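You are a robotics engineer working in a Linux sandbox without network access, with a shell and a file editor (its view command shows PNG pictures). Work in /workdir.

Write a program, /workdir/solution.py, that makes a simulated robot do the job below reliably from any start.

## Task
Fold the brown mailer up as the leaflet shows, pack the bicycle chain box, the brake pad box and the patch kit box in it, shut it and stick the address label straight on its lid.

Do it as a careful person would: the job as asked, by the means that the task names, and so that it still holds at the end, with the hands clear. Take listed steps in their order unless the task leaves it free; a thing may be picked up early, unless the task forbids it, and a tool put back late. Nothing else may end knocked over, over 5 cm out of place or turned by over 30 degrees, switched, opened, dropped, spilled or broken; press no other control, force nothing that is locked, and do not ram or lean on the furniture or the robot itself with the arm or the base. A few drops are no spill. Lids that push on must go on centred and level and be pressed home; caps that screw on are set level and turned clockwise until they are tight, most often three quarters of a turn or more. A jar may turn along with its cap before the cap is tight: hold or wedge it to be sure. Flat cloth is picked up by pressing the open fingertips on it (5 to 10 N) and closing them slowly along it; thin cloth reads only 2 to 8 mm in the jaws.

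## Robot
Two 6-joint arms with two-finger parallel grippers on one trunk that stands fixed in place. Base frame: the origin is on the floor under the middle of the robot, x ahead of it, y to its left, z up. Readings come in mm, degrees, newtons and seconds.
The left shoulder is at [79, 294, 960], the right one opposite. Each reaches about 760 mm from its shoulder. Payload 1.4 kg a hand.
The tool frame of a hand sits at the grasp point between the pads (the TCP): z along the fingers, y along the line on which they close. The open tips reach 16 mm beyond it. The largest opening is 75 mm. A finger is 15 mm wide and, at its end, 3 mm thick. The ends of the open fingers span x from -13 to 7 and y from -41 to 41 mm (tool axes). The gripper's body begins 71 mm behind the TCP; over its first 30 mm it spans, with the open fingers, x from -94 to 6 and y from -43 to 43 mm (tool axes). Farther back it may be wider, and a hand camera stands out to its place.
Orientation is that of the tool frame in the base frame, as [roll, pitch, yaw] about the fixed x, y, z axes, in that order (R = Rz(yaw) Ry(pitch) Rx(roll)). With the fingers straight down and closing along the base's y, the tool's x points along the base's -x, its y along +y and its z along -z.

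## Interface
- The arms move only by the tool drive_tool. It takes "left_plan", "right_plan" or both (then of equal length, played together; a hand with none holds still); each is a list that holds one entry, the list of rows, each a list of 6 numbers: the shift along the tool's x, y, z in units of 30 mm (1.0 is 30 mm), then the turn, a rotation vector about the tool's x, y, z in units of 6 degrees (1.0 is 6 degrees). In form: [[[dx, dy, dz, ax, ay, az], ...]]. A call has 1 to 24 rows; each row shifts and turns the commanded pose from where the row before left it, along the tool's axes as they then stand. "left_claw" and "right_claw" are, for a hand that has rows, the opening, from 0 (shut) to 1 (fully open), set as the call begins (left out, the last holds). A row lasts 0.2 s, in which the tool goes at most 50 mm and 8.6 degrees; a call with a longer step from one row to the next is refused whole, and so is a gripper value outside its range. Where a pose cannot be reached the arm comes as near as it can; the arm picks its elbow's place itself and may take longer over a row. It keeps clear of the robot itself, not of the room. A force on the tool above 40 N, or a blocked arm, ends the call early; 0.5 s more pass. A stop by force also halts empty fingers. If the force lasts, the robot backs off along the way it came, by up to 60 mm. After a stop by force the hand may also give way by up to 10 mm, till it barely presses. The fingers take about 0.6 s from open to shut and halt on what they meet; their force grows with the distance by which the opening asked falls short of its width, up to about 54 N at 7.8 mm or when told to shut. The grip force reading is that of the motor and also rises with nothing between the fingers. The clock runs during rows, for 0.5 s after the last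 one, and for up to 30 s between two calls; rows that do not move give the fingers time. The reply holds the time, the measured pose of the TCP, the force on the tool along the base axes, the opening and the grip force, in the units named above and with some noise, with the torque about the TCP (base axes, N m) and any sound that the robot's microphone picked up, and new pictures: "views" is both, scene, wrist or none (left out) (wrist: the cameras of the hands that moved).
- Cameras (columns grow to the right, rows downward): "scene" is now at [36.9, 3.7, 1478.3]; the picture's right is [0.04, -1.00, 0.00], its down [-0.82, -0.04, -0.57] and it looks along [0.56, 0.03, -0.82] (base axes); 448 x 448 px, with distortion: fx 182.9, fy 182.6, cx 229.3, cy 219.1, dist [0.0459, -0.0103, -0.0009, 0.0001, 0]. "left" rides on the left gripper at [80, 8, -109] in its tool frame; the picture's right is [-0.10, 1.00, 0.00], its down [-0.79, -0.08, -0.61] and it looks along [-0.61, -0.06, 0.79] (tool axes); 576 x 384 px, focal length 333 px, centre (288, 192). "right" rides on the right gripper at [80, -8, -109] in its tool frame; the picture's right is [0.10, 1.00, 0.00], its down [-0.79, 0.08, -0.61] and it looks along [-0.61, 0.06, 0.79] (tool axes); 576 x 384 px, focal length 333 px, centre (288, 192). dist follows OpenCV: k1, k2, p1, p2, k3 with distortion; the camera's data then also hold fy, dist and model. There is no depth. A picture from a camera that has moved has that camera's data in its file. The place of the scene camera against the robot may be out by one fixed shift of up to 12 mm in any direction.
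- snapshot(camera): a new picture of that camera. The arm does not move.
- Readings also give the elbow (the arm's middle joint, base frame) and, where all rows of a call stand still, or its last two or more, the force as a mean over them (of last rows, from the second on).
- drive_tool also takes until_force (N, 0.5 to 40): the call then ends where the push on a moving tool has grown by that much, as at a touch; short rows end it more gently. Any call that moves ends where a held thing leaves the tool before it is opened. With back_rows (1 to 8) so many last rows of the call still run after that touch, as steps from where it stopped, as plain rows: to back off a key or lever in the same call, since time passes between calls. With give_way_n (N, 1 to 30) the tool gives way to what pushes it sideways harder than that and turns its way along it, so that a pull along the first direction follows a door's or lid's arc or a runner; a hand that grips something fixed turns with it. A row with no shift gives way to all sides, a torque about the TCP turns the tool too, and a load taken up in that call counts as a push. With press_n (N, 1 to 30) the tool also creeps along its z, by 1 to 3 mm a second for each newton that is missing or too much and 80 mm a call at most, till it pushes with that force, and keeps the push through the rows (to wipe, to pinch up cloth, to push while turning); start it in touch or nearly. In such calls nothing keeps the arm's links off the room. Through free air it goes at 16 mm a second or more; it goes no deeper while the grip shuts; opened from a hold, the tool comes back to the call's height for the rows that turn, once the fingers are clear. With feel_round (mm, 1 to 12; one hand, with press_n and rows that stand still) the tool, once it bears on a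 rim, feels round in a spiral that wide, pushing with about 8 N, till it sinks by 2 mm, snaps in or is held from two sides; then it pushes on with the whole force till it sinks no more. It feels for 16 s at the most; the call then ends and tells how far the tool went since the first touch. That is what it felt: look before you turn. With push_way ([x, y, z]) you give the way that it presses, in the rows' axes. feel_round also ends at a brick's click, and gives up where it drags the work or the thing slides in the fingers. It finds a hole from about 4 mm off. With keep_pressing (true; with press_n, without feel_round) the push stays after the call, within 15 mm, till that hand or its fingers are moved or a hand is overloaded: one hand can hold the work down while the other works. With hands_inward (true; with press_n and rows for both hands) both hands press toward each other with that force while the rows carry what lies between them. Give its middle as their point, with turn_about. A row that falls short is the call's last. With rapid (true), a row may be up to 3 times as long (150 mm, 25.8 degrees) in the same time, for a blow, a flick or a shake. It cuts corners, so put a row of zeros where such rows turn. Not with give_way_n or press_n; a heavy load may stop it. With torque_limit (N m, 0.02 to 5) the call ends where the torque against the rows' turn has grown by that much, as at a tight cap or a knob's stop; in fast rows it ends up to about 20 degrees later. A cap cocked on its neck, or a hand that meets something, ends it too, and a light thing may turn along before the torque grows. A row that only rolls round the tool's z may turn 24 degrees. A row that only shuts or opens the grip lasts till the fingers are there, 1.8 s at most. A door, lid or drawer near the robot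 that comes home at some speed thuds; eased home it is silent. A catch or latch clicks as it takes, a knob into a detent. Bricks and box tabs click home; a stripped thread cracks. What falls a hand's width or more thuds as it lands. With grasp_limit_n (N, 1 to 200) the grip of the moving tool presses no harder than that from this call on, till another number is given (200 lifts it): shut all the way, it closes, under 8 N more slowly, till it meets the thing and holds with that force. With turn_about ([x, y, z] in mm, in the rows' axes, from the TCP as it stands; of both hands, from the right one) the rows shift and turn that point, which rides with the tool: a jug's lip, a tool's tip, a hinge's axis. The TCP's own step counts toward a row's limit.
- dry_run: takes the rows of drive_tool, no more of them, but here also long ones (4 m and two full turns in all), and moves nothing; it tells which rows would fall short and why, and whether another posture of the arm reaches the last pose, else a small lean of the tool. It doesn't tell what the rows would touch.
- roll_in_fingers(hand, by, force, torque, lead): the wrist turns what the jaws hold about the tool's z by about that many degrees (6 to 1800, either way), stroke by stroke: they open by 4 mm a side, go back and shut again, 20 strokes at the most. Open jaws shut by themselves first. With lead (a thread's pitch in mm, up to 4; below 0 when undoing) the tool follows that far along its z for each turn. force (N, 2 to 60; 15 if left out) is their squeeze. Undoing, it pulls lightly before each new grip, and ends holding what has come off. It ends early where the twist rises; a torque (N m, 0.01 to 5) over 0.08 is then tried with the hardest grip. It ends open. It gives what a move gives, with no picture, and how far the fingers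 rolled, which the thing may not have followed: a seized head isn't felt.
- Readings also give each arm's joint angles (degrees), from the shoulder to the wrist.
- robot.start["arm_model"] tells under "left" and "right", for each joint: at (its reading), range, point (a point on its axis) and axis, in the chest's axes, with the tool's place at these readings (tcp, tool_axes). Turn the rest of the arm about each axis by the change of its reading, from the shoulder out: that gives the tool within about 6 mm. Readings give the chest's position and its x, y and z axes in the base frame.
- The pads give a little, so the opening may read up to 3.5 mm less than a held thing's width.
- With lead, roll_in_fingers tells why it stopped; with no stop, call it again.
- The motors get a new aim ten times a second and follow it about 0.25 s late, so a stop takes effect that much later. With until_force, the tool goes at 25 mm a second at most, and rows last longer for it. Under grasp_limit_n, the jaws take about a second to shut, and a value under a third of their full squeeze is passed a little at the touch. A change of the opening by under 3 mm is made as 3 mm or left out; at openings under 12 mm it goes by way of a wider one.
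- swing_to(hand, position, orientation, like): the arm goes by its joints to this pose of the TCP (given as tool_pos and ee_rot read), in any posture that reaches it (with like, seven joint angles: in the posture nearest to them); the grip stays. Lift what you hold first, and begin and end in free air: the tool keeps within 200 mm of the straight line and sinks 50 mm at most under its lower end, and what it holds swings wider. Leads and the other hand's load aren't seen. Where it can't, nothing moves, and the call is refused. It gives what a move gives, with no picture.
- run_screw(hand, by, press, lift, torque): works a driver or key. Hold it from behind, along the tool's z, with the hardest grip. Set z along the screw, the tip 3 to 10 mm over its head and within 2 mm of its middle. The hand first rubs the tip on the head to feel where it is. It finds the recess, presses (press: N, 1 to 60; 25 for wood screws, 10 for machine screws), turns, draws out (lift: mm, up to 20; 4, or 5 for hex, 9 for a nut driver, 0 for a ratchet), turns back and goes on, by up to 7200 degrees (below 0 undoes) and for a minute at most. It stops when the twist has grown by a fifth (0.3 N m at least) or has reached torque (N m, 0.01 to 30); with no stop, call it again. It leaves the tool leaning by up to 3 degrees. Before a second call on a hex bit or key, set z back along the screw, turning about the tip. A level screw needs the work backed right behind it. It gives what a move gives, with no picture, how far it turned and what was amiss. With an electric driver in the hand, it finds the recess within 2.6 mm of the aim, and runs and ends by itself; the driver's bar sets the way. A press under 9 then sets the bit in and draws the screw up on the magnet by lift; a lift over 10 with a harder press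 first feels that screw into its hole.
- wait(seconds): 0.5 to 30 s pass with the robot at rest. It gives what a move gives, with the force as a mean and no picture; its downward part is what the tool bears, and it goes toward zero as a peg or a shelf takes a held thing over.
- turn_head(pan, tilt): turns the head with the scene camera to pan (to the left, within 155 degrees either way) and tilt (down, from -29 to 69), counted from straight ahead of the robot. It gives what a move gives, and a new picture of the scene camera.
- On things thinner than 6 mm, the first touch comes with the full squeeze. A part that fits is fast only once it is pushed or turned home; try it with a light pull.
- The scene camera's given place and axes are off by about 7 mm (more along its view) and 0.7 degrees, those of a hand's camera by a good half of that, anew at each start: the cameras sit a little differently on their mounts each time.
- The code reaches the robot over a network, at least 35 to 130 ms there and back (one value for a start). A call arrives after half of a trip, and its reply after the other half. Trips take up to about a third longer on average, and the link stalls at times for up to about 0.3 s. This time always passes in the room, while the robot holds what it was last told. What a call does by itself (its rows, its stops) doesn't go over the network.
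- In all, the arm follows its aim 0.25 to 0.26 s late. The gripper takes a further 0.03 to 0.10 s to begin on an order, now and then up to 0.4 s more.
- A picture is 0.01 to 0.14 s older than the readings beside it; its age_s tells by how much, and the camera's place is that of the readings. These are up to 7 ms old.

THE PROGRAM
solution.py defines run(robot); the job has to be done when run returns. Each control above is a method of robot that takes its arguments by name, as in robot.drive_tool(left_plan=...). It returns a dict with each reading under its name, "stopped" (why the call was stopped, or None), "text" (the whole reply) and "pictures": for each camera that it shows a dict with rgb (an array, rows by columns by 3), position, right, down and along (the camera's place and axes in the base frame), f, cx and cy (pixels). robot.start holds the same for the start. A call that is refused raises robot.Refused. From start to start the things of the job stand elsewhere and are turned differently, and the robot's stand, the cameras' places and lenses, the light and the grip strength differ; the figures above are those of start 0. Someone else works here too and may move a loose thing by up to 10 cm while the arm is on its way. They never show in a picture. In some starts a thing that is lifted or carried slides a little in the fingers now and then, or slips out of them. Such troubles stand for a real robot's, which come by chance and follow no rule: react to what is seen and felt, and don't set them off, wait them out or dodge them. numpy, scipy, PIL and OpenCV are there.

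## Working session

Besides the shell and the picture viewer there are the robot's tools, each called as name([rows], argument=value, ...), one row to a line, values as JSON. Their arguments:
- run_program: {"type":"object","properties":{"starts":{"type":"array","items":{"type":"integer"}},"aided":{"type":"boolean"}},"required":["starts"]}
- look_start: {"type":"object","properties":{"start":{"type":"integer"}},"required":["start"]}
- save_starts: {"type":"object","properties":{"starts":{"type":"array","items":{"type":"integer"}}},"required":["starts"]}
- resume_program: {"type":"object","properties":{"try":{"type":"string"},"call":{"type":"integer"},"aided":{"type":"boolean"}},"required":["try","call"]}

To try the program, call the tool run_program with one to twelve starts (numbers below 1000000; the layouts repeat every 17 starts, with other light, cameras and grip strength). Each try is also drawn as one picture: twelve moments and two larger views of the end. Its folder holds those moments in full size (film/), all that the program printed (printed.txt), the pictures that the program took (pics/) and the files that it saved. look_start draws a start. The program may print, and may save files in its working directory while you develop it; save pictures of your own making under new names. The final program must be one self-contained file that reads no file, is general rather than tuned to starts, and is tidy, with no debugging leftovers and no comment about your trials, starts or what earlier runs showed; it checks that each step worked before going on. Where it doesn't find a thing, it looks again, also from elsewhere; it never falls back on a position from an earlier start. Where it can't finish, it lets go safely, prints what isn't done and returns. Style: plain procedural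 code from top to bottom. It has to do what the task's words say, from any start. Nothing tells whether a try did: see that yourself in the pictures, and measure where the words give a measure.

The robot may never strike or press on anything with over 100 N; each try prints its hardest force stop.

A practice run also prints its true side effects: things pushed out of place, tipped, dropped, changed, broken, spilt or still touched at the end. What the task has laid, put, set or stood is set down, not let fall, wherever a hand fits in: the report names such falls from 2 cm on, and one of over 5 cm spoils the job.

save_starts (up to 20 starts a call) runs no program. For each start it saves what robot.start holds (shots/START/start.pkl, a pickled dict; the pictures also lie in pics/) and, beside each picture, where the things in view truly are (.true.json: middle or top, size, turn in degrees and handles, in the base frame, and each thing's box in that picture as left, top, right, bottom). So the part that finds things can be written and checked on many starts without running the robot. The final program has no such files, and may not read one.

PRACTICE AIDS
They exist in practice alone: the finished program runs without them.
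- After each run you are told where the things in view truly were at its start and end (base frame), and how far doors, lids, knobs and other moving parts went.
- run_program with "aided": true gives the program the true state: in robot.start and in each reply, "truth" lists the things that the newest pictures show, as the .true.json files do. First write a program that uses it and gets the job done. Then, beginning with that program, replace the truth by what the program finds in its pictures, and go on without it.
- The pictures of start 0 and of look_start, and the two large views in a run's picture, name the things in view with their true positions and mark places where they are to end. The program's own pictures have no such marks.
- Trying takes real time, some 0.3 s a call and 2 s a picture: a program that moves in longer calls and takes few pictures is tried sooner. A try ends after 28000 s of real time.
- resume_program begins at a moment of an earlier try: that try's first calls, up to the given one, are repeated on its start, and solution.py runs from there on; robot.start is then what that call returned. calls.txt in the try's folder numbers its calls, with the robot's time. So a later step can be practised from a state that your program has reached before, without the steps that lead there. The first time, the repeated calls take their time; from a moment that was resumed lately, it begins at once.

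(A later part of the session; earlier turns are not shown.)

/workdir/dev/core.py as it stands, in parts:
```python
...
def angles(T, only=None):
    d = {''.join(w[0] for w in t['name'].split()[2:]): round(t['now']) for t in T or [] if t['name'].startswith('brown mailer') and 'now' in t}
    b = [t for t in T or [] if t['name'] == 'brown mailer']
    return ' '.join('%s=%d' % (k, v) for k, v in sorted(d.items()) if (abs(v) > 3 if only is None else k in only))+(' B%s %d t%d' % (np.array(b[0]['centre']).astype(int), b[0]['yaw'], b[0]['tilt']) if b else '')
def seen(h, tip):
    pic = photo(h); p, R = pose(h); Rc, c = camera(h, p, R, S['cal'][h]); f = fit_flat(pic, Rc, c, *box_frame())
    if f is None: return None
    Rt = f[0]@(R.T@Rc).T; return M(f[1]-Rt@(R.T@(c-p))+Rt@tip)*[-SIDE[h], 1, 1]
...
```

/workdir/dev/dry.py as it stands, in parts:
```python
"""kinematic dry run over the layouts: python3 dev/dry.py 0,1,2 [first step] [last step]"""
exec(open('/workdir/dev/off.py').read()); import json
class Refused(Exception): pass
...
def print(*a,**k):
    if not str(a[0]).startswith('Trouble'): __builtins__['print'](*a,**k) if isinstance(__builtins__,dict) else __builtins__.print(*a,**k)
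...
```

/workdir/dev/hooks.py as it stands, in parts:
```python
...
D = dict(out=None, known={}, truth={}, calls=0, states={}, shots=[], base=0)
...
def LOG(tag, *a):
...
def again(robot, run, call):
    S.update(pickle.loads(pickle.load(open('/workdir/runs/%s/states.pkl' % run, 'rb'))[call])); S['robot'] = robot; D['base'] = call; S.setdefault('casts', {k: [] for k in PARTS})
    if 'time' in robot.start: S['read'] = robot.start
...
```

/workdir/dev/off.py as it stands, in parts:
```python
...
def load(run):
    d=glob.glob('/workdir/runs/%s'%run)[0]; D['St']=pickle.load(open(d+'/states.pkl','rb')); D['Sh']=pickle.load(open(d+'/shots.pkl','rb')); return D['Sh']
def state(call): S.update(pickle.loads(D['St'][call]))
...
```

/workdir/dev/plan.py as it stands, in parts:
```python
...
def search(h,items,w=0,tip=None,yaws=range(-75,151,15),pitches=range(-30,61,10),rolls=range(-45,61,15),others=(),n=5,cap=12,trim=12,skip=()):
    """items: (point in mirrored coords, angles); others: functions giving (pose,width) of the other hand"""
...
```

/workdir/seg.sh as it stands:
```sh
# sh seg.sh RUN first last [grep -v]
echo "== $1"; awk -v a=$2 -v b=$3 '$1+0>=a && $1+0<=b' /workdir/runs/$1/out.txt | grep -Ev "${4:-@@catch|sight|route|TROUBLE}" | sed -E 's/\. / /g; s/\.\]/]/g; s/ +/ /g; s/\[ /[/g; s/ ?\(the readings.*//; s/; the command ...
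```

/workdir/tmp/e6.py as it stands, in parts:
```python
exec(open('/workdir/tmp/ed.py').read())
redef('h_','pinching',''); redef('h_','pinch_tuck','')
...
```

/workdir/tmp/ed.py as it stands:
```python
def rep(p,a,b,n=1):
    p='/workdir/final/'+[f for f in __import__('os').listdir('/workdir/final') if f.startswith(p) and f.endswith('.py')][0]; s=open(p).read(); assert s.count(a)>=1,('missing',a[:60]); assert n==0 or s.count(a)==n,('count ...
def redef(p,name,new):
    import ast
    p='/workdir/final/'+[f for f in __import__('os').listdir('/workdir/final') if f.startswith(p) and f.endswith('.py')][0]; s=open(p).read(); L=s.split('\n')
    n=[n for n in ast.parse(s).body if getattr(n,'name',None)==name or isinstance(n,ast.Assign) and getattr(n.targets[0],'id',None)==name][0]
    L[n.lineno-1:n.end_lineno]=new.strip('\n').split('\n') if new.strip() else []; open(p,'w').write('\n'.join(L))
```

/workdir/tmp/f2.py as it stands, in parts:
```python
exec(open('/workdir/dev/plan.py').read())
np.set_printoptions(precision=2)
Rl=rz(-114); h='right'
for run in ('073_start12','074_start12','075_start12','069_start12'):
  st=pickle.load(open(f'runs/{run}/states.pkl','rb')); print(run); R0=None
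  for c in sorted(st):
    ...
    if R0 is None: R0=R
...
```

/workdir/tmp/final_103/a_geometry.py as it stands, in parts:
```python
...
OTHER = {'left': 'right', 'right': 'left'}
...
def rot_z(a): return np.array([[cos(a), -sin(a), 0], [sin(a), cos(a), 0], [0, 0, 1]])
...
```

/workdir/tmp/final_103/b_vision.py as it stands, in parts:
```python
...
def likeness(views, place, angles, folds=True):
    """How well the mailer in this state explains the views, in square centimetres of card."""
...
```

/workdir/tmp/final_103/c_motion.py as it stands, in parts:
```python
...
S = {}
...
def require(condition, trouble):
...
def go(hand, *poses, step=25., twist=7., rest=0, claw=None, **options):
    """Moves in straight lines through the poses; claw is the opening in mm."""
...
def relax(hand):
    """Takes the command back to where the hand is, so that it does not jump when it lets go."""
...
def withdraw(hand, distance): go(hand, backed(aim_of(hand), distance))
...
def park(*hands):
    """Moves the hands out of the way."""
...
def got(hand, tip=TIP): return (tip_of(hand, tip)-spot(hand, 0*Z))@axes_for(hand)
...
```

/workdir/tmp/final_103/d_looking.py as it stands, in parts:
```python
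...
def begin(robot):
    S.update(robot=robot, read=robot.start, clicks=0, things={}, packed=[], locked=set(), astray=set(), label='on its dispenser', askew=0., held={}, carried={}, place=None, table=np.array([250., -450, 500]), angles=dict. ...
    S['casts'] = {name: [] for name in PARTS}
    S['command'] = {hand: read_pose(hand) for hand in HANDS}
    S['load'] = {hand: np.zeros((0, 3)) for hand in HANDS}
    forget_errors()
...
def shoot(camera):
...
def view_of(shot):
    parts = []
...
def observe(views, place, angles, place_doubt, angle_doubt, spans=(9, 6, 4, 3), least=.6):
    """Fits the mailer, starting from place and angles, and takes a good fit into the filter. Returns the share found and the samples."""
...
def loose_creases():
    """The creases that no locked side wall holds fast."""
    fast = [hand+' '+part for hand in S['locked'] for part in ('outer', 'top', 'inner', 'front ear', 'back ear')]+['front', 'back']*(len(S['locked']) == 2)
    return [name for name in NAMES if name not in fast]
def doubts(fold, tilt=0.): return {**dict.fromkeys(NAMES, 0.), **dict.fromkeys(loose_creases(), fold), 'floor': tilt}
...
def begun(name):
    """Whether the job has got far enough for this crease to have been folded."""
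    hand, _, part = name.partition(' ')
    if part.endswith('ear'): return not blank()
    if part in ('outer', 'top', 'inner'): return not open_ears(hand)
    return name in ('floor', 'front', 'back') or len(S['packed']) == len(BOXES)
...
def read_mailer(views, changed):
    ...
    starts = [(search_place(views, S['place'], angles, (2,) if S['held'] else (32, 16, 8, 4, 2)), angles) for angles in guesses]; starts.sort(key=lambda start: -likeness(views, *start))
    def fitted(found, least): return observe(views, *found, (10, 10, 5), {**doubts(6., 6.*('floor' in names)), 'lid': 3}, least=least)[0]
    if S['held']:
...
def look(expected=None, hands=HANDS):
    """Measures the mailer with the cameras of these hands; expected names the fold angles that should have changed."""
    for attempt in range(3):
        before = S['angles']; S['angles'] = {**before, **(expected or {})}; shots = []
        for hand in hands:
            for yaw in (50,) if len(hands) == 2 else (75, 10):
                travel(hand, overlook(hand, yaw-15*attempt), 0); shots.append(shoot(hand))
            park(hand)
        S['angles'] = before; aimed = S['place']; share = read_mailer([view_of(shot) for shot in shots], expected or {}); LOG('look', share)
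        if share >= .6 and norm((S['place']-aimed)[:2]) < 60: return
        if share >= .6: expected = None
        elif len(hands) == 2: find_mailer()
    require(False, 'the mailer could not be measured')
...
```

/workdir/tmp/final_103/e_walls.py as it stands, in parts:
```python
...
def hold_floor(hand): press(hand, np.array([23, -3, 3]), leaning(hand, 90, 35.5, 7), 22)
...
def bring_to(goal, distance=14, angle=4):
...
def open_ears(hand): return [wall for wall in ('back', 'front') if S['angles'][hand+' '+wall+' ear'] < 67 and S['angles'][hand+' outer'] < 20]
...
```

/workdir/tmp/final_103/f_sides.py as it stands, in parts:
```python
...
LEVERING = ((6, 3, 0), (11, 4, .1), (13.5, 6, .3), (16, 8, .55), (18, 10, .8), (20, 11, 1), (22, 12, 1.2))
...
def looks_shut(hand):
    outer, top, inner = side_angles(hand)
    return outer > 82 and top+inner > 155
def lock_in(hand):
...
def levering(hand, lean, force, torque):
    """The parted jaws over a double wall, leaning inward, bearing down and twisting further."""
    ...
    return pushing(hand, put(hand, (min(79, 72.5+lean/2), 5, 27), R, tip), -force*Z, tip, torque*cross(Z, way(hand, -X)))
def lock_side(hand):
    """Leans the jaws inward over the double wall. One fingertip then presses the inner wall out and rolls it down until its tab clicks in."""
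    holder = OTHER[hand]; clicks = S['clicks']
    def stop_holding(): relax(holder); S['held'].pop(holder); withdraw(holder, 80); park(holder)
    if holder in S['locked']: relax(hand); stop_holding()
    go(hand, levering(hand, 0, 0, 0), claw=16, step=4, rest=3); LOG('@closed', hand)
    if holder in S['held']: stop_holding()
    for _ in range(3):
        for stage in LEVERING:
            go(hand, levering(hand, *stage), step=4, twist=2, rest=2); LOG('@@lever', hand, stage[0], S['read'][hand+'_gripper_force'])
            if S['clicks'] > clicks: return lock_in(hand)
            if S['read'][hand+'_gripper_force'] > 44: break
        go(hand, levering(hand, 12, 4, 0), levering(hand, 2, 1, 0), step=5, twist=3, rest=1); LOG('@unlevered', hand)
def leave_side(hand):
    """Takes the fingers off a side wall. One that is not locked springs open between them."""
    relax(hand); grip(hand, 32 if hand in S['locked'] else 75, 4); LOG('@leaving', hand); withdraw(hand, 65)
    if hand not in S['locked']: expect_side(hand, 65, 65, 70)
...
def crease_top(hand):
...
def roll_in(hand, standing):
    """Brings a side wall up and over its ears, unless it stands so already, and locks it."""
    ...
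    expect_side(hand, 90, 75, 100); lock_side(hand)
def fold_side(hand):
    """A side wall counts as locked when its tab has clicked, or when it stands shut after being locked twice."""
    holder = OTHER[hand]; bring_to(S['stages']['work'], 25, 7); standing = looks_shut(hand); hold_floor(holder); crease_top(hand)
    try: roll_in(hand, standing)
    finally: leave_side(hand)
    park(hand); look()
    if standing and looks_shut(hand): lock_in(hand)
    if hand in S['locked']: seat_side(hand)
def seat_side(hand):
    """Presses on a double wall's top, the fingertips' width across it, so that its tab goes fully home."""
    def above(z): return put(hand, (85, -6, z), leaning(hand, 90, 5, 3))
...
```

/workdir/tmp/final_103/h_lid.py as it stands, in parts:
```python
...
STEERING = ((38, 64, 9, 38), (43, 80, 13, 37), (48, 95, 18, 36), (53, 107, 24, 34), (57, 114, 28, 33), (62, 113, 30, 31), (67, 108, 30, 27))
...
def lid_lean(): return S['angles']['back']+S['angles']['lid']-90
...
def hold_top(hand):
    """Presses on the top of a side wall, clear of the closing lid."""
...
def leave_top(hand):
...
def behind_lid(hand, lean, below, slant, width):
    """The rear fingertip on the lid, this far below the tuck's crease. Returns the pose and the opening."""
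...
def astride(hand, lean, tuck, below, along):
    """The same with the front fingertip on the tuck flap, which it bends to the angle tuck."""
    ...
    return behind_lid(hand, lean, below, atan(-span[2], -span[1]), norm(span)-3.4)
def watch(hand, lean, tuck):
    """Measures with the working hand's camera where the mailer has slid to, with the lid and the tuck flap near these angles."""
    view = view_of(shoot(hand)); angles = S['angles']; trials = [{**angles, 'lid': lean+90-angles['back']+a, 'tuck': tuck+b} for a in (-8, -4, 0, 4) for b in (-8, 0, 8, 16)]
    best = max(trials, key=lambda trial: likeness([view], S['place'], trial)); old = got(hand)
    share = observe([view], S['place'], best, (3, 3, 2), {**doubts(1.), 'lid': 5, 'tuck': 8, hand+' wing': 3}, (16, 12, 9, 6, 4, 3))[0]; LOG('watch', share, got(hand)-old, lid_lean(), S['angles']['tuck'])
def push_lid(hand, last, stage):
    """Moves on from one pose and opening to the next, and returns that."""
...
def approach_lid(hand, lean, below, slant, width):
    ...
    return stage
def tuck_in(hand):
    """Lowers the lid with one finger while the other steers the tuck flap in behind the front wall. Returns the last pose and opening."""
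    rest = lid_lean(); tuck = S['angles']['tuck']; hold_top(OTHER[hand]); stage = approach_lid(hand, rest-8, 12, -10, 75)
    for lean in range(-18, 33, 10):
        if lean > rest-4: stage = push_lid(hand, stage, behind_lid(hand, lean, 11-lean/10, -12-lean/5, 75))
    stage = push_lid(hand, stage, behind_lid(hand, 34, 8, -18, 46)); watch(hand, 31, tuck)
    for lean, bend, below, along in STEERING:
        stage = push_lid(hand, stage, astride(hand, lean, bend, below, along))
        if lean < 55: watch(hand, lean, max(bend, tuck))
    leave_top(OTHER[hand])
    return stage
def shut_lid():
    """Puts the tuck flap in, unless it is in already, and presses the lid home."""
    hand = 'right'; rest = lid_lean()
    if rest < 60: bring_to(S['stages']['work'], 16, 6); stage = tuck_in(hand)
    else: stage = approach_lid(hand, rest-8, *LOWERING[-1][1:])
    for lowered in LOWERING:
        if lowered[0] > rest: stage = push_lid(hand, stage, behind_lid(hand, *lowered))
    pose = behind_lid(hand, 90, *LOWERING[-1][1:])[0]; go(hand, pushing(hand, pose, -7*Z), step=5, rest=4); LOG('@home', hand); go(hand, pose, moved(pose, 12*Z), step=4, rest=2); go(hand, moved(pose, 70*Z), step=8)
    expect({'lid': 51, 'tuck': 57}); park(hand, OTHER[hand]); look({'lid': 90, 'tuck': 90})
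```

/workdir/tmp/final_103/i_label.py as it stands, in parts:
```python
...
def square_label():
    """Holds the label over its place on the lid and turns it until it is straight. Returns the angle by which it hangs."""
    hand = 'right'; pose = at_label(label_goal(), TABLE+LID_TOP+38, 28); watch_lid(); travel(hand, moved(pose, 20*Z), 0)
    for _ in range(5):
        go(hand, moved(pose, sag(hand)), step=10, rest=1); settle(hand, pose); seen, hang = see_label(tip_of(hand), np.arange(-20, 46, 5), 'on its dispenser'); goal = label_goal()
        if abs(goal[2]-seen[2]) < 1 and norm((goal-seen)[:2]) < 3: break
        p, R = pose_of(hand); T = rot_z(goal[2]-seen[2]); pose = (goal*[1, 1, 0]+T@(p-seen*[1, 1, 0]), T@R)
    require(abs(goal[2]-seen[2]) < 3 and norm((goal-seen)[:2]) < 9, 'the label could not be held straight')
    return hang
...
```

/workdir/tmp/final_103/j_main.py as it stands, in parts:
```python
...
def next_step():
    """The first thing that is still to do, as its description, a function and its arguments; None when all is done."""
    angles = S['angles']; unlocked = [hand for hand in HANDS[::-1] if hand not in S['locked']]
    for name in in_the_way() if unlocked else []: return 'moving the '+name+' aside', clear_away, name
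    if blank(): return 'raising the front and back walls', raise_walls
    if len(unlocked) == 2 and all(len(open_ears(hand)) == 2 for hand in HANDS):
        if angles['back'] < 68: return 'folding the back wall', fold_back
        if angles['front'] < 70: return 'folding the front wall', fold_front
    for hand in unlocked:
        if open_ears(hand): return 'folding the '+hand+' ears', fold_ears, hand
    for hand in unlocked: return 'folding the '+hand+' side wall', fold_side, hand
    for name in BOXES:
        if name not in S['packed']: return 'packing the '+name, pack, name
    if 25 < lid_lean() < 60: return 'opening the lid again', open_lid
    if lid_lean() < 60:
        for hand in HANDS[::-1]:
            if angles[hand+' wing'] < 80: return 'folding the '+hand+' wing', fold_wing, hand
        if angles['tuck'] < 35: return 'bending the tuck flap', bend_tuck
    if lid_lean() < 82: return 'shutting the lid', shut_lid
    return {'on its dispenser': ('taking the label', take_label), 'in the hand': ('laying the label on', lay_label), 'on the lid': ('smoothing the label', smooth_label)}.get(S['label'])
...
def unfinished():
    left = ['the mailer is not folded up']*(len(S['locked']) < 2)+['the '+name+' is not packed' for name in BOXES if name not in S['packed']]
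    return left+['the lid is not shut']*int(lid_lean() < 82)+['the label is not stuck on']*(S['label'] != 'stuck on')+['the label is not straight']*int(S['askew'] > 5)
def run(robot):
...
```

```bash
cd /workdir && a=$(grep -m1 'STEP folding the right side' runs/103_start414/out.txt | awk '{print $1}'); W=150 sh seg.sh 103_start414 $((a-1)) 766 '@@catch|route|sight|@@pulled|@@gain' | sed -E 's/ t0$//' | awk '/@@lever/{printf "%s/%s ", $(NF-1), $NF; l=1; next} {if(l) print ""; l=0; print}'
```

```text
== 103_start414
399 look 0.94 at [402 72 -91] err [-0.6 -3.1 -0.7] | fw=83 bw=74 lfe=77 lbe=80 rfe=77 rbe=78
399 STEP folding the right side wall 
414 @caught r [187 -23 40] [-6 1 -2] w50 riw=22 rwt=21 B[1 0 0]
422 @under r [194 5 4] [-1 0 -1] w40 B[1 0 0]
426 @in r [145 6 5] [-1 -0 -1] w40 riw=14 rwt=15 row=10 B[1 0 0]
430 @creased r [144 0 7] [-3 3 -10] w18 riw=12 rwt=86 row=0 B[1 0 0]
440 look 0.90 at [399 72 -91] err [-3 -2.9 -0.7] | fw=82 bw=74 lfe=77 lbe=80 rfe=77 rbe=78 rwt~86 riw=9
457 @up r [73 -0 67] [-2 1 0] w62 rbe=91 row=90 rfe=90 fw=80 B[0 0 0]
461 @rolled r [69 4 51] [-3 3 -2] w40 riw=33 rwt=71 rbe=98 B[0 0 0]
469 @@ears l [91 -15 49] [-0 3 -16] w69 4.6 68.7 
473 @drawn l [91 -27 48] [-3 -2 -19] w46 riw=26 rwt=77 rbe=89 lfe=73 B[1 -1 -1]
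478 @rolled r [76 1 16] [-0 -1 -2] w26 riw=77 rwt=84 B[1 -1 -1]
480 @closed r [84 2 21] [0 0 2] w14 riw=103 rwt=71 lfe=72 low=2 B[1 -1 -1] t5
6/2.5 11/4.9 13.5/11.6 16/21.3 18/25.2 20/35.3 22/35.9 
491 !! 13 (right hand): the held thing left the tool
493 @unlevered r [87 -1 18] [1 -0 -0] w16 riw=107 rwt=67 bw=82 B[-3 -3 0]
6/0.70 11/3.8 13.5/9.6 16/18.9 18/28.8 20/32.1 22/36.3 
501 !! 13 (right hand): the held thing left the tool
503 @unlevered r [88 -2 18] [1 -0 0] w16 B[-5 -4 1] t1
6/1.3 11/3.4 13.5/10.5 16/18.6 18/28.2 20/31.0 22/35.3 
511 !! 13 (right hand): the held thing left the tool
513 @unlevered r [86 -3 18] [0 -1 -1] w14 rwt=70 B[-3 -3 0]
516 @leaving r [86 -2 18] [-0 0 -0] w74 B[-3 -3 0]
524 look 0.83 at [398 70 -89] err [-0.7 -3.7 0.4] lfe+4 rfe-23 rbe-13 row-8 rwt+37 riw-37 | fw=81 bw=82 lfe=72 lbe=79 rfe=89 rbe=89 row=90 rwt=70 riw=
524 STEP folding the right side wall 
536 @up r [72 3 73] [-2 -0 2] w62 riw=54 rwt=48 rfe=90 bw=79 B[2 1 1]
540 @rolled r [70 4 48] [-2 -0 -1] w40 riw=65 row=88 B[2 1 1]
549 @@ears l [89 1 52] [-2 -2 -17] w65 -0.87 65.0 
553 @drawn l [88 -1 48] [-3 2 -18] w45 rbe=89 rfe=89 lbe=81 lfe=73 B[3 -2 0]
558 @rolled r [77 2 19] [-1 1 -2] w25 riw=96 rwt=66 row=90 B[3 -1 1]
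560 @closed r [83 4 22] [1 -1 1] w15 riw=105 rwt=67 B[3 -1 1] t1
6/1.3 11/3.9 13.5/9.7 16/17.1 18/24.7 
569 !! heard: click
20/33.4 
572 @leaving r [92 1 25] [-0 -0 -1] w32 riw=101 rwt=78 bw=88 l=-1 fw=91 B[2 -1 3]
580 look 0.92 at [395 75 -87] err [-1.6 -2.8 -0.3] low-10 lwt+88 rwt+10 riw-9 | fw=91 bw=88 lfe=73 lbe=80 rfe=89 rbe=89 row=90 rwt=78 riw=101
591 @seated r [85 -8 56] [-1 -0 -19] w0 riw=95 rwt=84 B[2 -1 0]
594 STEP folding the left side wall 
610 @up l [72 -1 68] [-1 -0 0] w62 B[3 -2 0]
614 @rolled l [71 2 46] [-1 1 0] w41 lfe=71 B[3 -2 0]
620 @rolled l [71 13 33] [1 7 -14] w25 bw=91 lbe=86 lfe=66 B[8 -2 -4]
623 @leaving l [74 14 35] [-1 -1 -0] w75 lbe=80 lfe=61 B[8 -2 -4]
624 TROUBLE the fingers are caught on top of the side wall 
638 look 0.96 at [402 75 -92] err [-0.3 -2.9 -0.7] | fw=91 bw=91 lfe=61 lbe=80 rfe=89 rbe=89 row=90 rwt=84 riw=95
638 STEP folding the left ears 
648 @wall r [87 -18 36] [1 1 -15] w9 14 B[0 0 0]
653 @@start l [124 -37 18] [-1 0 -2] w0 
654 @@mid l [70 -12 15] [0 0 0] w0 
656 @ear l [61 -18 16] [-1 -2 1] w0 lfe=134 B[1 -1 0]
670 look 0.96 at [401 74 -91] err [-0.3 -3 0.1] rwt+4 riw-4 | fw=91 bw=91 lfe=78 lbe=79 rfe=89 rbe=89 row=90 rwt=83 riw=96
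670 STEP folding the left side wall 
685 @caught l [188 -23 36] [-7 0 -4] w50 lwt=16 liw=24 B[2 -1 0]
693 @under l [195 8 5] [-1 -1 -0] w39 B[2 -1 0]
696 @in l [147 5 5] [-2 -1 0] w40 low=11 lwt=10 liw=16 B[2 -1 0]
700 @creased l [143 2 8] [-3 4 -10] w18 low=0 lwt=82 B[2 -2 0]
710 look 0.91 at [400 74 -91] err [-1.2 -2.1 0.2] rwt+4 riw-4 | fw=90 bw=91 lfe=78 lbe~79 lwt~82 liw~15 rfe=89 rbe=89 row=90 rwt=83 riw=96
726 @up l [73 -0 68] [-2 1 0] w62 fw=88 lbe=90 lfe=90 low=90 B[0 0 0]
730 @rolled l [69 5 47] [-1 -0 -0] w40 lwt=90 liw=18 B[1 0 0]
736 @rolled l [77 5 23] [-0 -1 -6] w24 bw=88 lwt=98 liw=62 B[1 0 0]
741 !! ow 3 (left hand): the held thing left the tool
743 @closed l [79 6 28] [0 -1 -1] w15 lwt=75 liw=97 B[1 -4 0] t2
6/9.5 11/2.5 
746 !! heard: click
13.5/8.9 
749 @leaving l [86 0 23] [0 -1 0] w33 lwt=80 liw=99 B[-7 -1 -2]
757 look 0.96 at [393 72 -93] err [-1.1 -2.8 -0.4] lwt+8 liw-7 rwt+4 riw-4 | fw=89 bw=89 lfe=89 lbe=89 low=90 lwt=80 liw=99 rfe=89 rbe=89 row=90 rwt=8
766 @seated l [85 -10 56] [0 0 -19] w0 lwt=86 liw=94 B[1 0 0]
```

```bash
cd /workdir && cat > tmp/s21.py <<'E'
import sys,pickle,re,glob
for d in sorted(glob.glob('/workdir/runs/10[123]_start*')):
    L=open(d+'/out.txt').read().split('\n'); k={}; row=[]; n=0; on=False
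    for l in L:
        for a,b in re.findall(r'\b([a-z]+)[=~](-?\d+)',l): k[a]=int(b)
        if 'STEP folding the right side' in l and not on: on=True; row.append('fw%d bw%d'%(k['fw'],k['bw']))
        if not on: continue
        m=re.search(r'@(creased|rolled|drawn|closed|leaving|unlevered) (\w) \[(.*?)\]',l)
        if m:
            p=m[3].replace('.','').split()
            if m[1]=='drawn': row.append('D(y%s f%d b%d)'%(p[1],k['fw'],k['bw']))
            elif m[1]=='unlevered': row.append('U')
            else: row.append('%s %d/%d'%(m[1][:2],k['rwt'],k['riw'])+('z'+p[2] if m[1]=='rolled' else '')+(' f%d b%d'%(k['fw'],k['bw']) if m[1]=='closed' else ''))
            if m[1]=='leaving': break
        if '@@lever' in l: last=l.split()[-2]
        if 'click' in l: row.append('CLICK@'+last if 'last' in dir() else 'CLICK')
    print(d[-3:],' '.join(row))
E
python3 tmp/s21.py
```

```text
300 
301 fw81 bw75 cr 83/14 ro 70/34z51 D(y-0 f81 b75) ro 98/60z22 cl 76/95 f81 b75 CLICK@13.5 le 80/99
302 fw82 bw73 cr 88/10 ro 71/36z49 D(y-0 f82 b73) ro 98/60z24 cl 73/99 f82 b73 CLICK@13.5 le 80/99
303 fw81 bw74 cr 85/13 ro 71/33z50 D(y-0 f81 b74) ro 97/62z22 cl 76/95 f81 b74 CLICK@13.5 le 80/99
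304 fw82 bw75 cr 82/15 ro 71/31z52 D(y-0 f82 b75) ro 94/65z17 cl 74/98 f82 b75 CLICK@13.5 le 80/98
305 fw82 bw72 cr 79/19 ro 69/33z51 D(y-1 f79 b72) ro 99/58z23 cl 73/99 f79 b72 U CLICK@16 le 79/100
306 fw82 bw72 cr 87/11 ro 71/36z50 D(y-1 f82 b72) ro 80/85z20 cl 72/103 f82 b72 CLICK@18 le 79/100
307 fw82 bw71 cr 83/14 ro 71/33z50 D(y9 f80 b71) ro 61/96z26 cl 56/112 f80 b71 U U U le 44/72
308 fw81 bw74 cr 81/14 ro 70/36z51 D(y-1 f81 b74) ro 98/60z22 cl 75/96 f90 b74 CLICK@13.5 le 80/100
311 fw81 bw74 cr 83/14 le 40/14
313 fw82 bw72 cr 89/11 ro 71/33z51 D(y0 f82 b72) ro 98/61z21 cl 73/100 f82 b72 CLICK@11 le 78/101
315 fw82 bw74 cr 86/13 ro 69/35z50 D(y-0 f80 b74) ro 99/58z24 cl 78/89 f80 b74 CLICK@11 le 78/100
300 fw82 bw73 cr 78/18 ro 70/31z52 D(y-0 f82 b73) ro 99/58z23 cl 76/95 f82 b73 CLICK@13.5 le 80/99
301 fw82 bw74 cr 82/15 ro 69/35z50 D(y-1 f80 b74) ro 99/59z21 cl 75/96 f80 b74 CLICK@13.5 le 80/99
302 fw82 bw72 cr 82/16 ro 71/36z49 D(y-0 f82 b72) ro 99/59z24 cl 74/99 f82 b72 CLICK@11 le 80/99
305 fw82 bw72 cr 78/18 ro 69/33z51 D(y1 f80 b72) ro 99/59z23 cl 76/94 f80 b72 CLICK@11 le 79/100
307 fw82 bw72 cr 84/13 ro 70/32z52 D(y0 f82 b72) ro 91/70z17 cl 75/96 f82 b72 CLICK@11 le 80/100
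309 fw81 bw73 cr 81/16 ro 70/32z51 D(y-1 f81 b73) ro 99/58z24 le 64/65
310 fw81 bw73 cr 89/11 ro 72/30z52 D(y0 f81 b73) ro 99/59z23 cl 74/97 f81 b73 CLICK@13.5 le 80/100
312 fw83 bw74 cr 76/15 ro 8/101z46 le 8/59
314 fw82 bw74 cr 76/20 ro 69/37z49 D(y0 f82 b74) ro 99/58z23 cl 76/94 f82 b74 CLICK@13.5 le 80/99
315 fw81 bw73 cr 82/16 ro 67/39z49 D(y-0 f79 b73) ro 99/58z24 cl 78/90 f79 b73 CLICK@13.5 le 80/99
316 fw81 bw73 cr 84/15 ro 68/40z49 D(y-1 f79 b73) ro 99/58z23 cl 76/94 f79 b73 CLICK@13.5 le 80/99
325 fw82 bw74 cr 83/14 ro 71/37z49 D(y-1 f82 b74) ro 99/58z23 cl 76/95 f82 b74 CLICK@13.5 le 80/100
402 fw82 bw72 cr 75/20 ro 69/32z53 D(y-0 f82 b72) ro 92/68z19 cl 74/97 f88 b72 CLICK@6 le 79/100
405 fw81 bw74 cr 79/17 ro 69/36z50 D(y-0 f81 b74) ro 95/64z22 cl 73/98 f81 b74 CLICK@13.5 le 80/98
406 fw82 bw74 cr 82/17 ro 70/33z51 D(y-1 f80 b74) ro 94/65z22 cl 74/99 f80 b74 CLICK@13.5 le 80/99
408 fw82 bw72 cr 84/14 ro 70/34z51 D(y-1 f80 b72) ro 98/60z24 cl 73/99 f80 b72 CLICK@6 le 80/99
409 fw82 bw71 cr 81/16 ro 71/36z49 D(y-8 f82 b71) ro 99/59z25 cl 77/91 f82 b71 CLICK@13.5 le 80/99
410 fw80 bw71 cr 86/12 ro 69/37z50 D(y-9 f80 b71) ro 84/81z18 cl 71/104 f86 b71 CLICK@13.5 le 80/100
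411 fw82 bw72 cr 81/15 ro 70/34z50 D(y-2 f80 b72) ro 95/62z21 cl 75/97 f91 b72 CLICK@6 le 79/100
413 fw82 bw74 cr 80/14 ro 70/34z50 D(y-1 f80 b74) ro 98/60z23 cl 75/97 f80 b74 CLICK@6 le 80/100
414 fw83 bw74 cr 86/12 ro 71/33z51 D(y-27 f80 b74) ro 84/77z16 cl 71/103 f80 b74 U U U le 70/107
415 fw81 bw74 cr 84/15 ro 71/36z49 D(y-0 f81 b74) ro 99/59z26 cl 78/90 f81 b74 CLICK@11 le 80/99
416 fw81 bw73 cr 82/15 ro 69/33z51 D(y0 f81 b73) ro 99/60z24 cl 72/100 f81 b73 CLICK@6 le 80/100
418 fw82 bw72 cr 85/15 ro 72/30z52 D(y-3 f80 b71) ro 79/82z19 cl 72/101 f80 b71 U U U le 46/66
```

```bash
cd /workdir && cat > tmp/s22.py <<'E'
exec(open('/workdir/dev/off.py').read())
import re
for d in sorted(glob.glob('/workdir/runs/10[123]_start*')):
    L=open(d+'/out.txt').read().split('\n'); St=pickle.load(open(d+'/states.pkl','rb')); out=[]
    for i,l in enumerate(L):
        if '@home' in l:
            for m in L[i:i+6]:
                if ' look ' in m:
                    c=int(m.split()[0]); A=pickle.loads(St[c])['angles']; t=dict(re.findall(r'\b([a-z]+)[=~](-?\d+)',m))
                    out.append('est %.0f/%.0f true %d/%s'%(A['back']+A['lid']-90,A['tuck'],int(t.get('l',0))+int(t['bw'])-90,t.get('tf'))); break
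    lab=[re.sub(r'\s+',' ',l.split('[')[1].split(']')[0]).split()[-1] for l in L if ' label ' in l and '[' in l and 'look at' not in l and 'STEP' not in l]
    print(d[-12:],out,lab)
E
python3 tmp/s22.py
```

```text
101_start300 [] []
101_start301 [] []
101_start302 [] ['89.8', '1.7', '0.3', '0.6', '-0.6']
101_start303 [] ['0.1', '3.9', '-1.2', '0.4', '1.3', '1.4']
101_start304 [] ['0.3', '1.7', '-0.1', '-1.', '-0.8']
101_start305 [] ['0.1', '-4.', '0.', '0.', '0.1']
101_start306 [] ['0.5', '3.2', '-1.1', '0.1', '-0.4', '-0.3']
101_start307 [] []
101_start308 [] ['0.', '-0.4', '0.', '-0.8', '-0.4']
101_start311 [] ['0.4', '-3.2', '-0.4', '-1.3', '-1.']
101_start313 [] ['0.4', '10.5', '-3.', '1.6', '-1.', '-1.8', '-2.']
101_start315 [] []
102_start300 [] []
102_start301 [] ['0.2', '-1.7', '0.8', '-0.1', '0.1']
102_start302 [] ['-70.5', '1.6', '1.2', '-1.5', '0.8']
102_start305 [] []
102_start307 [] ['-0.2', '16.2', '4.2', '-3.2']
102_start309 [] ['90.', '89.1', '-88.4', '-88.9']
102_start310 [] ['-0.3', '-4.2', '-0.2', '0.2', '0.6', '0.7']
102_start312 [] []
102_start314 [] []
102_start315 [] ['0.8', '-2.9', '0.2', '-0.2', '0.']
102_start316 [] []
102_start325 [] []
103_start402 ['est 97/86 true 93/88', 'est 98/86 true 93/88'] ['-1.7', '1.6', '-2.1', '1.3', '-1.5', '-2.5', '-2.3']
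103_start405 ['est 97/86 true 93/88', 'est 98/86 true 93/88'] ['3.1', '-0.3', '-1.6', '-1.5']
103_start406 [] []
103_start408 ['est 97/86 true 93/88', 'est 97/86 true 93/88'] ['-1.6', '-0.', '-1.3', '-1.1']
103_start409 ['est 10/65 true 9/66', 'est 9/76 true 9/76', 'est 97/86 true 92/88'] ['9.1', '-3.5', '1.3', '-0.4', '-1.', '-1.2']
103_start410 ['est 54/36 true 53/39', 'est 53/17 true 50/19', 'est 39/42 true 36/42', 'est 83/114 true 81/97'] ['-0.8', '1.']
103_start411 ['est 97/86 true 93/88', 'est 98/86 true 93/88'] ['4.5', '-1.9', '1.3', '-0.9', '-2.', '-2.2']
103_start413 ['est 96/104 true 93/88'] ['2.4', '-0.7', '-0.6', '-0.3']
103_start414 ['est 96/86 true 93/88', 'est 97/86 true 93/88'] ['3.', '3.1', '-0.9', '-1.2', '-1.']
103_start415 ['est 97/86 true 92/88', 'est 97/86 true 93/88'] ['6.', '-2.2', '0.8', '0.2', '0.2']
103_start416 ['est 96/86 true 93/88', 'est 97/86 true 93/88'] ['-3.5', '0.2', '-0.8', '-0.8']
103_start418 ['est 96/104 true 93/88', 'est 97/97 true 93/88'] ['5.4', '-2.1', '1.', '-0.3', '0.1']
```

```bash
cd /workdir && cat > tmp/e30.py <<'E'
exec(open('/workdir/tmp/ed.py').read())
rep('f_',"return outer > 82 and top+inner > 155","return outer > 76 and top+inner > 155")
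redef('f_','lock_side','''def lock_side(hand):
    """Leans the jaws inward over the double wall. One fingertip then presses the inner wall out and rolls it down until its tab clicks in.

    A click does not count while the jaws are jammed on the wall, since they may then lift the tab out again."""
    holder = OTHER[hand]; clicks = S['clicks']
    def stop_holding(): relax(holder); S['held'].pop(holder); withdraw(holder, 80); park(holder)
    if holder in S['locked']: relax(hand); stop_holding()
    go(hand, levering(hand, 0, 0, 0), claw=16, step=4, rest=3); LOG('@closed', hand)
    if holder in S['held']: stop_holding()
    for _ in range(2):
        for stage in LEVERING:
            go(hand, levering(hand, *stage), step=4, twist=2, rest=2); LOG('@@lever', hand, stage[0], S['read'][hand+'_gripper_force'])
            if S['read'][hand+'_gripper_force'] > 41: break
            if S['clicks'] > clicks: return lock_in(hand)
        clicks = S['clicks']; go(hand, levering(hand, 12, 6, 0), levering(hand, 2, 2, 0), step=5, twist=3, rest=1); LOG('@unlevered', hand)
        if S['clicks'] > clicks: return lock_in(hand)''')
redef('f_','fold_side','''def fold_side(hand):
    """A side wall counts as locked when its tab has clicked. One that stands shut is levered and pressed a few more times before it counts without that."""
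    holder = OTHER[hand]; bring_to(S['stages']['work'], 25, 7); standing = looks_shut(hand); hold_floor(holder); S['standing'].setdefault(hand, 0); crease_top(hand); clicks = S['clicks']
    try: roll_in(hand, standing)
    finally: leave_side(hand)
    park(hand); look()
    if hand in S['locked'] or looks_shut(hand):
        S['standing'][hand] += 1+2*(S['clicks'] > clicks); clicks = S['clicks']; seat_side(hand)
        if S['clicks'] > clicks or S['standing'][hand] >= 4: lock_in(hand)
        elif hand not in S['locked']: look()''')
rep('d_',"locked=set(), astray=set(),","locked=set(), standing={}, shut=False, astray=set(),")
rep('d_',"if part in ('outer', 'top', 'inner'): return not open_ears(hand)","if part in ('outer', 'top', 'inner'): return hand in S['standing']")
rep('d_','''    """The creases that no locked side wall holds fast."""
''','''    """The creases that no locked side wall or shut lid holds fast."""
    if S['shut']: return []
''')
rep('d_',"for yaw in (50,) if len(hands) == 2 else (75, 10):","for yaw in (75, 10) if len(hands) == 1 else (50, 0) if hand == 'right' and begun('lid') else (50,):")
rep('d_',"{**doubts(6., 6.*('floor' in names)), 'lid': 3}","{**doubts(6., 6.*('floor' in names)), 'lid': 3*('lid' in loose_creases())}")
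redef('h_','watch','''def watch(hand, lean, tuck):
    """Measures with the working hand's camera where the mailer has slid to, and checks that the lid and the tuck flap are near these angles."""
    view = view_of(shoot(hand)); angles = S['angles']; trials = [{**angles, 'lid': lean+90-angles['back']+a, 'tuck': tuck+b} for a in (-8, -4, 0, 4) for b in (-8, 0, 8, 16)]
    best = max(trials, key=lambda trial: likeness([view], S['place'], trial))
    share = observe([view], S['place'], best, (3, 3, 2), {**doubts(1.), 'lid': 5, 'tuck': 8, hand+' wing': 3}, (16, 12, 9, 6, 4, 3), .55)[0]; LOG('watch', lean, share, got(hand), lid_lean(), S['angles']['tuck'])
    require(tuck > 90 or share > .55 and lid_lean() > lean-9, 'the lid does not follow the fingers')''')
redef('h_','tuck_in','''def tuck_in(hand):
    """Lowers the lid with one finger while the other steers the tuck flap in behind the front wall. Returns the last pose and opening."""
    rest = lid_lean(); tuck = S['angles']['tuck']; level = float(np.clip(87-tuck, 36, 50)); hold_top(OTHER[hand]); stage = approach_lid(hand, rest-8, 12, -10, 75)
    for lean in np.arange(level-2, rest-4, -10)[::-1]: stage = push_lid(hand, stage, behind_lid(hand, lean, 11-lean/13, -12-lean/7, 75))
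    watch(hand, level-5, tuck); stage = push_lid(hand, stage, behind_lid(hand, level, 8, -18, 46))
    for lean, bend, below, along in STEERING:
        stage = push_lid(hand, stage, astride(hand, max(lean, level), bend, below, along))
        if lean < 55: watch(hand, max(lean, level), max(bend, tuck))
    leave_top(OTHER[hand])
    return stage''')
rep('h_',"look({'lid': 90, 'tuck': 90})","look({'lid': 90, 'tuck': 90}); S['shut'] = lid_lean() > 89")
rep('j_',"    if lid_lean() < 82: return 'shutting the lid', shut_lid","    if not S['shut']: return 'shutting the lid', shut_lid")
rep('j_',"['the lid is not shut']*int(lid_lean() < 82)","['the lid is not shut']*(not S['shut'])")
rep('j_',"if angles['tuck'] < 35:","if angles['tuck'] < 38:")
rep('i_',"T = rot_z(goal[2]-seen[2]); pose","T = rot_z(.72*(goal[2]-seen[2])); pose")
E
python3 tmp/e30.py; grep -n "S\['angles'\]\[\|angles\[" final/i_label.py | head; grep -n "def press" -A8 final/*.py | cut -c1-260; grep -n "def expect" -A3 final/*.py | cut -c1-200
```

```text
final/e_walls.py:9:def press(hand, point, R, force, tip=TIP, height=45):
final/e_walls.py-10-    """Holds the mailer down at a point with the shut fingertips, as hard as the soft arm allows."""
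final/e_walls.py-11-    travel(hand, put(hand, point+height*Z, R, tip), 0); sight(hand); pose = put(hand, point, R, tip); force *= 128/max(128, norm(pushing(hand, pose, -force*Z, tip)[0]-pose[0]))
final/e_walls.py-12-    go(hand, moved(pose, 8*Z), pose, pushing(hand, pose, -force*Z, tip), step=8, rest=1); S['held'][hand] = pose
final/e_walls.py-13-def release(hand, height=50):
final/e_walls.py-14-    pose = S['held'].pop(hand); go(hand, pose, moved(pose, height*Z), step=12)
final/e_walls.py-15-def hold_flap(hand, force): press(hand, np.array([114, 12, 3]), facing(hand, (-.533, .308, -.788), (-.5, -.866, 0)), force, height=25)
final/e_walls.py-16-def hold_floor(hand): press(hand, np.array([23, -3, 3]), leaning(hand, 90, 35.5, 7), 22)
final/e_walls.py-17-def side_hand(hand, out, near=37): return facing(hand, (-sin(out)*cos(near), sin(near), -cos(out)*cos(near)), (-sin(out)*sin(near), -cos(near), -cos(out)*sin(near)))
final/e_walls.py:8:def expect(angles): S['angles'] = {**S['angles'], **angles}
final/e_walls.py-9-def press(hand, point, R, force, tip=TIP, height=45):
final/e_walls.py-10-    """Holds the mailer down at a point with the shut fingertips, as hard as the soft arm allows."""
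final/e_walls.py-11-    travel(hand, put(hand, point+height*Z, R, tip), 0); sight(hand); pose = put(hand, point, R, tip); force *= 128/max(128, norm(pushing(hand, pose, -force*Z, tip)[0]-pose[0]))
--
final/f_sides.py:5:def expect_side(hand, *angles): expect(dict(zip([hand+' '+part for part in ('outer', 'top', 'inner')], angles)))
final/f_sides.py-6-def creased(hand): return sum(side_angles(hand)[1:]) > 38
final/f_sides.py-7-def looks_shut(hand):
final/f_sides.py-8-    outer, top, inner = side_angles(hand)
```

```bash
cd /workdir && cat > tmp/e31.py <<'E'
exec(open('/workdir/tmp/ed.py').read())
redef('f_','fold_side','''def fold_side(hand):
    """A side wall counts as locked when its tab has clicked. One that stands shut is levered and pressed a few more times before it counts without that."""
    holder = OTHER[hand]; bring_to(S['stages']['work'], 25, 7); standing = looks_shut(hand); hold_floor(holder); clicks = S['clicks']
    if not standing: S['standing'][hand] = 0; crease_top(hand)
    try: roll_in(hand, standing)
    finally: leave_side(hand)
    park(hand); look()
    if hand in S['locked'] or looks_shut(hand):
        S['standing'][hand] += 1+2*(S['clicks'] > clicks); clicks = S['clicks']; seat_side(hand)
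        if S['clicks'] > clicks or S['standing'][hand] >= 4: lock_in(hand)
        elif hand not in S['locked']: look()''')
E
python3 tmp/e31.py; cat dry_all.sh; cat dev/f2.py; cat dev/fake.py | cut -c1-220 | head -70
```

```text
cd /workdir; (python3 dev/dry.py 0,1,2,3,4,5,6,7,8 $1 > tmp/d1.txt &  python3 dev/dry.py 9,10,11,12,13,14,15,16 $1 > tmp/d2.txt; wait) ; cat tmp/d1.txt tmp/d2.txt | sed -E 's/\. / /g; s/\.\]/]/g; s/ +/ /g; s/ pad| kit//g; s/\[ /[/g' | grep -v '^ *$' | cut -c1-450
def main(robot):
    D['strict']=0; D['tries']=4; job(robot)
"""kinematic stand-in: python3 dev/fake.py dev/eN.py"""
import sys, traceback
exec(open('/workdir/dev/plan.py').read()); _reach=reach; exec(open('/workdir/dev/steps.py').read())
class Refused(Exception): pass
class Fake:
    Refused=Refused
    def __init__(s): s.log=[0]; s.start={}; s.seen={}
    def init(s):
        s.p={h:S['cmd'][h] for h in HANDS}; s.w={h:S['read'][h+'_width'] for h in HANDS}
    def warn(s,kind,v,txt):
        st_=[f.name for f in traceback.extract_stack()[2:] if f.name not in('main','go','drive','drive_tool','warn','check','swing_to','<listcomp>','<lambda>')]
        k=(kind,'>'.join(st_))
        if k not in s.seen or v<s.seen[k][0]: s.seen[k]=(v,txt)
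    def check(s,h):
        m=margin(h,*s.p[h])
        if m<2: s.warn('reach '+h,m,'%s q=%s'%(M(s.p[h][0]),ik(h,*s.p[h])))
        g=gap2(s.p['left'],s.w['left'],s.p['right'],s.w['right'])
        if g[0]<8: s.warn('gap',g[0],g[1])
        pts,rad,lab=hand_pts(h,*s.p[h],s.w[h]); z=pts[:,2]-rad-TABLE; z[np.isin(lab,['f-','f+'])]=99
        if z.min()<3: s.warn('table '+h,z.min(),lab[z.argmin()])
    def reply(s):
        r=dict(time=0,stopped=None,text='',pictures={h:None for h in('left','right','scene')},truth=[])
        for h in HANDS:
            q=ik(h,*s.p[h]); q=np.zeros(6) if q is None else q
            r.update({h+'_tool_pos':s.p[h][0].tolist(),h+'_ee_rot':eul(s.p[h][1]),h+'_width':s.w[h],h+'_wrist_force':[0,0,0],h+'_gripper_force':0,h+'_joint angles':np.insert(q,2,0).tolist()})
        s.log.append(0); return r
    def drive_tool(s,**k):
        n=max(len(k[h+'_plan'][0]) for h in HANDS if h+'_plan' in k)
        for i in range(n):
            for h in HANDS:
                if h+'_plan' in k:
                    if h+'_claw' in k: s.w[h]=k[h+'_claw']*75
                    r=np.array(k[h+'_plan'][0][i]); p,R=s.p[h]
                    if np.linalg.norm(r[:3])*30>50 or np.linalg.norm(r[3:])*6>8.6: s.warn('row',0,str(r))
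                    s.p[h]=(p+R@r[:3]*30,R@ex(np.radians(r[3:]*6)))
                    if i%2==0 or i==n-1: s.check(h)
        return s.reply()
    def swing_to(s,hand,position,orientation,**k):
        s.warn('swing',0,str(M(np.array(position)))); s.p[hand]=(np.array(position),mat(orientation)); s.check(hand); return s.reply()
    def wait(s,**k): return s.reply()
    def snapshot(s,**k): return {'truth':[],'pictures':{k['camera']:None}}
def again(robot,run,call):
    S.update(pickle.loads(pickle.load(open('/workdir/runs/%s/states.pkl'%run,'rb'))[call])); S['robot']=robot; S['out']=open('/dev/null','w'); robot.init()
def look(h): pass
def true(k): return 90
exec(open(sys.argv[1]).read())
F=Fake()
try: main(F)
except Exception: print(traceback.format_exc()[-600:])
for k,v in F.seen.items(): print(*k,round(v[0],1),v[1])
print('calls',len(F.log))
```

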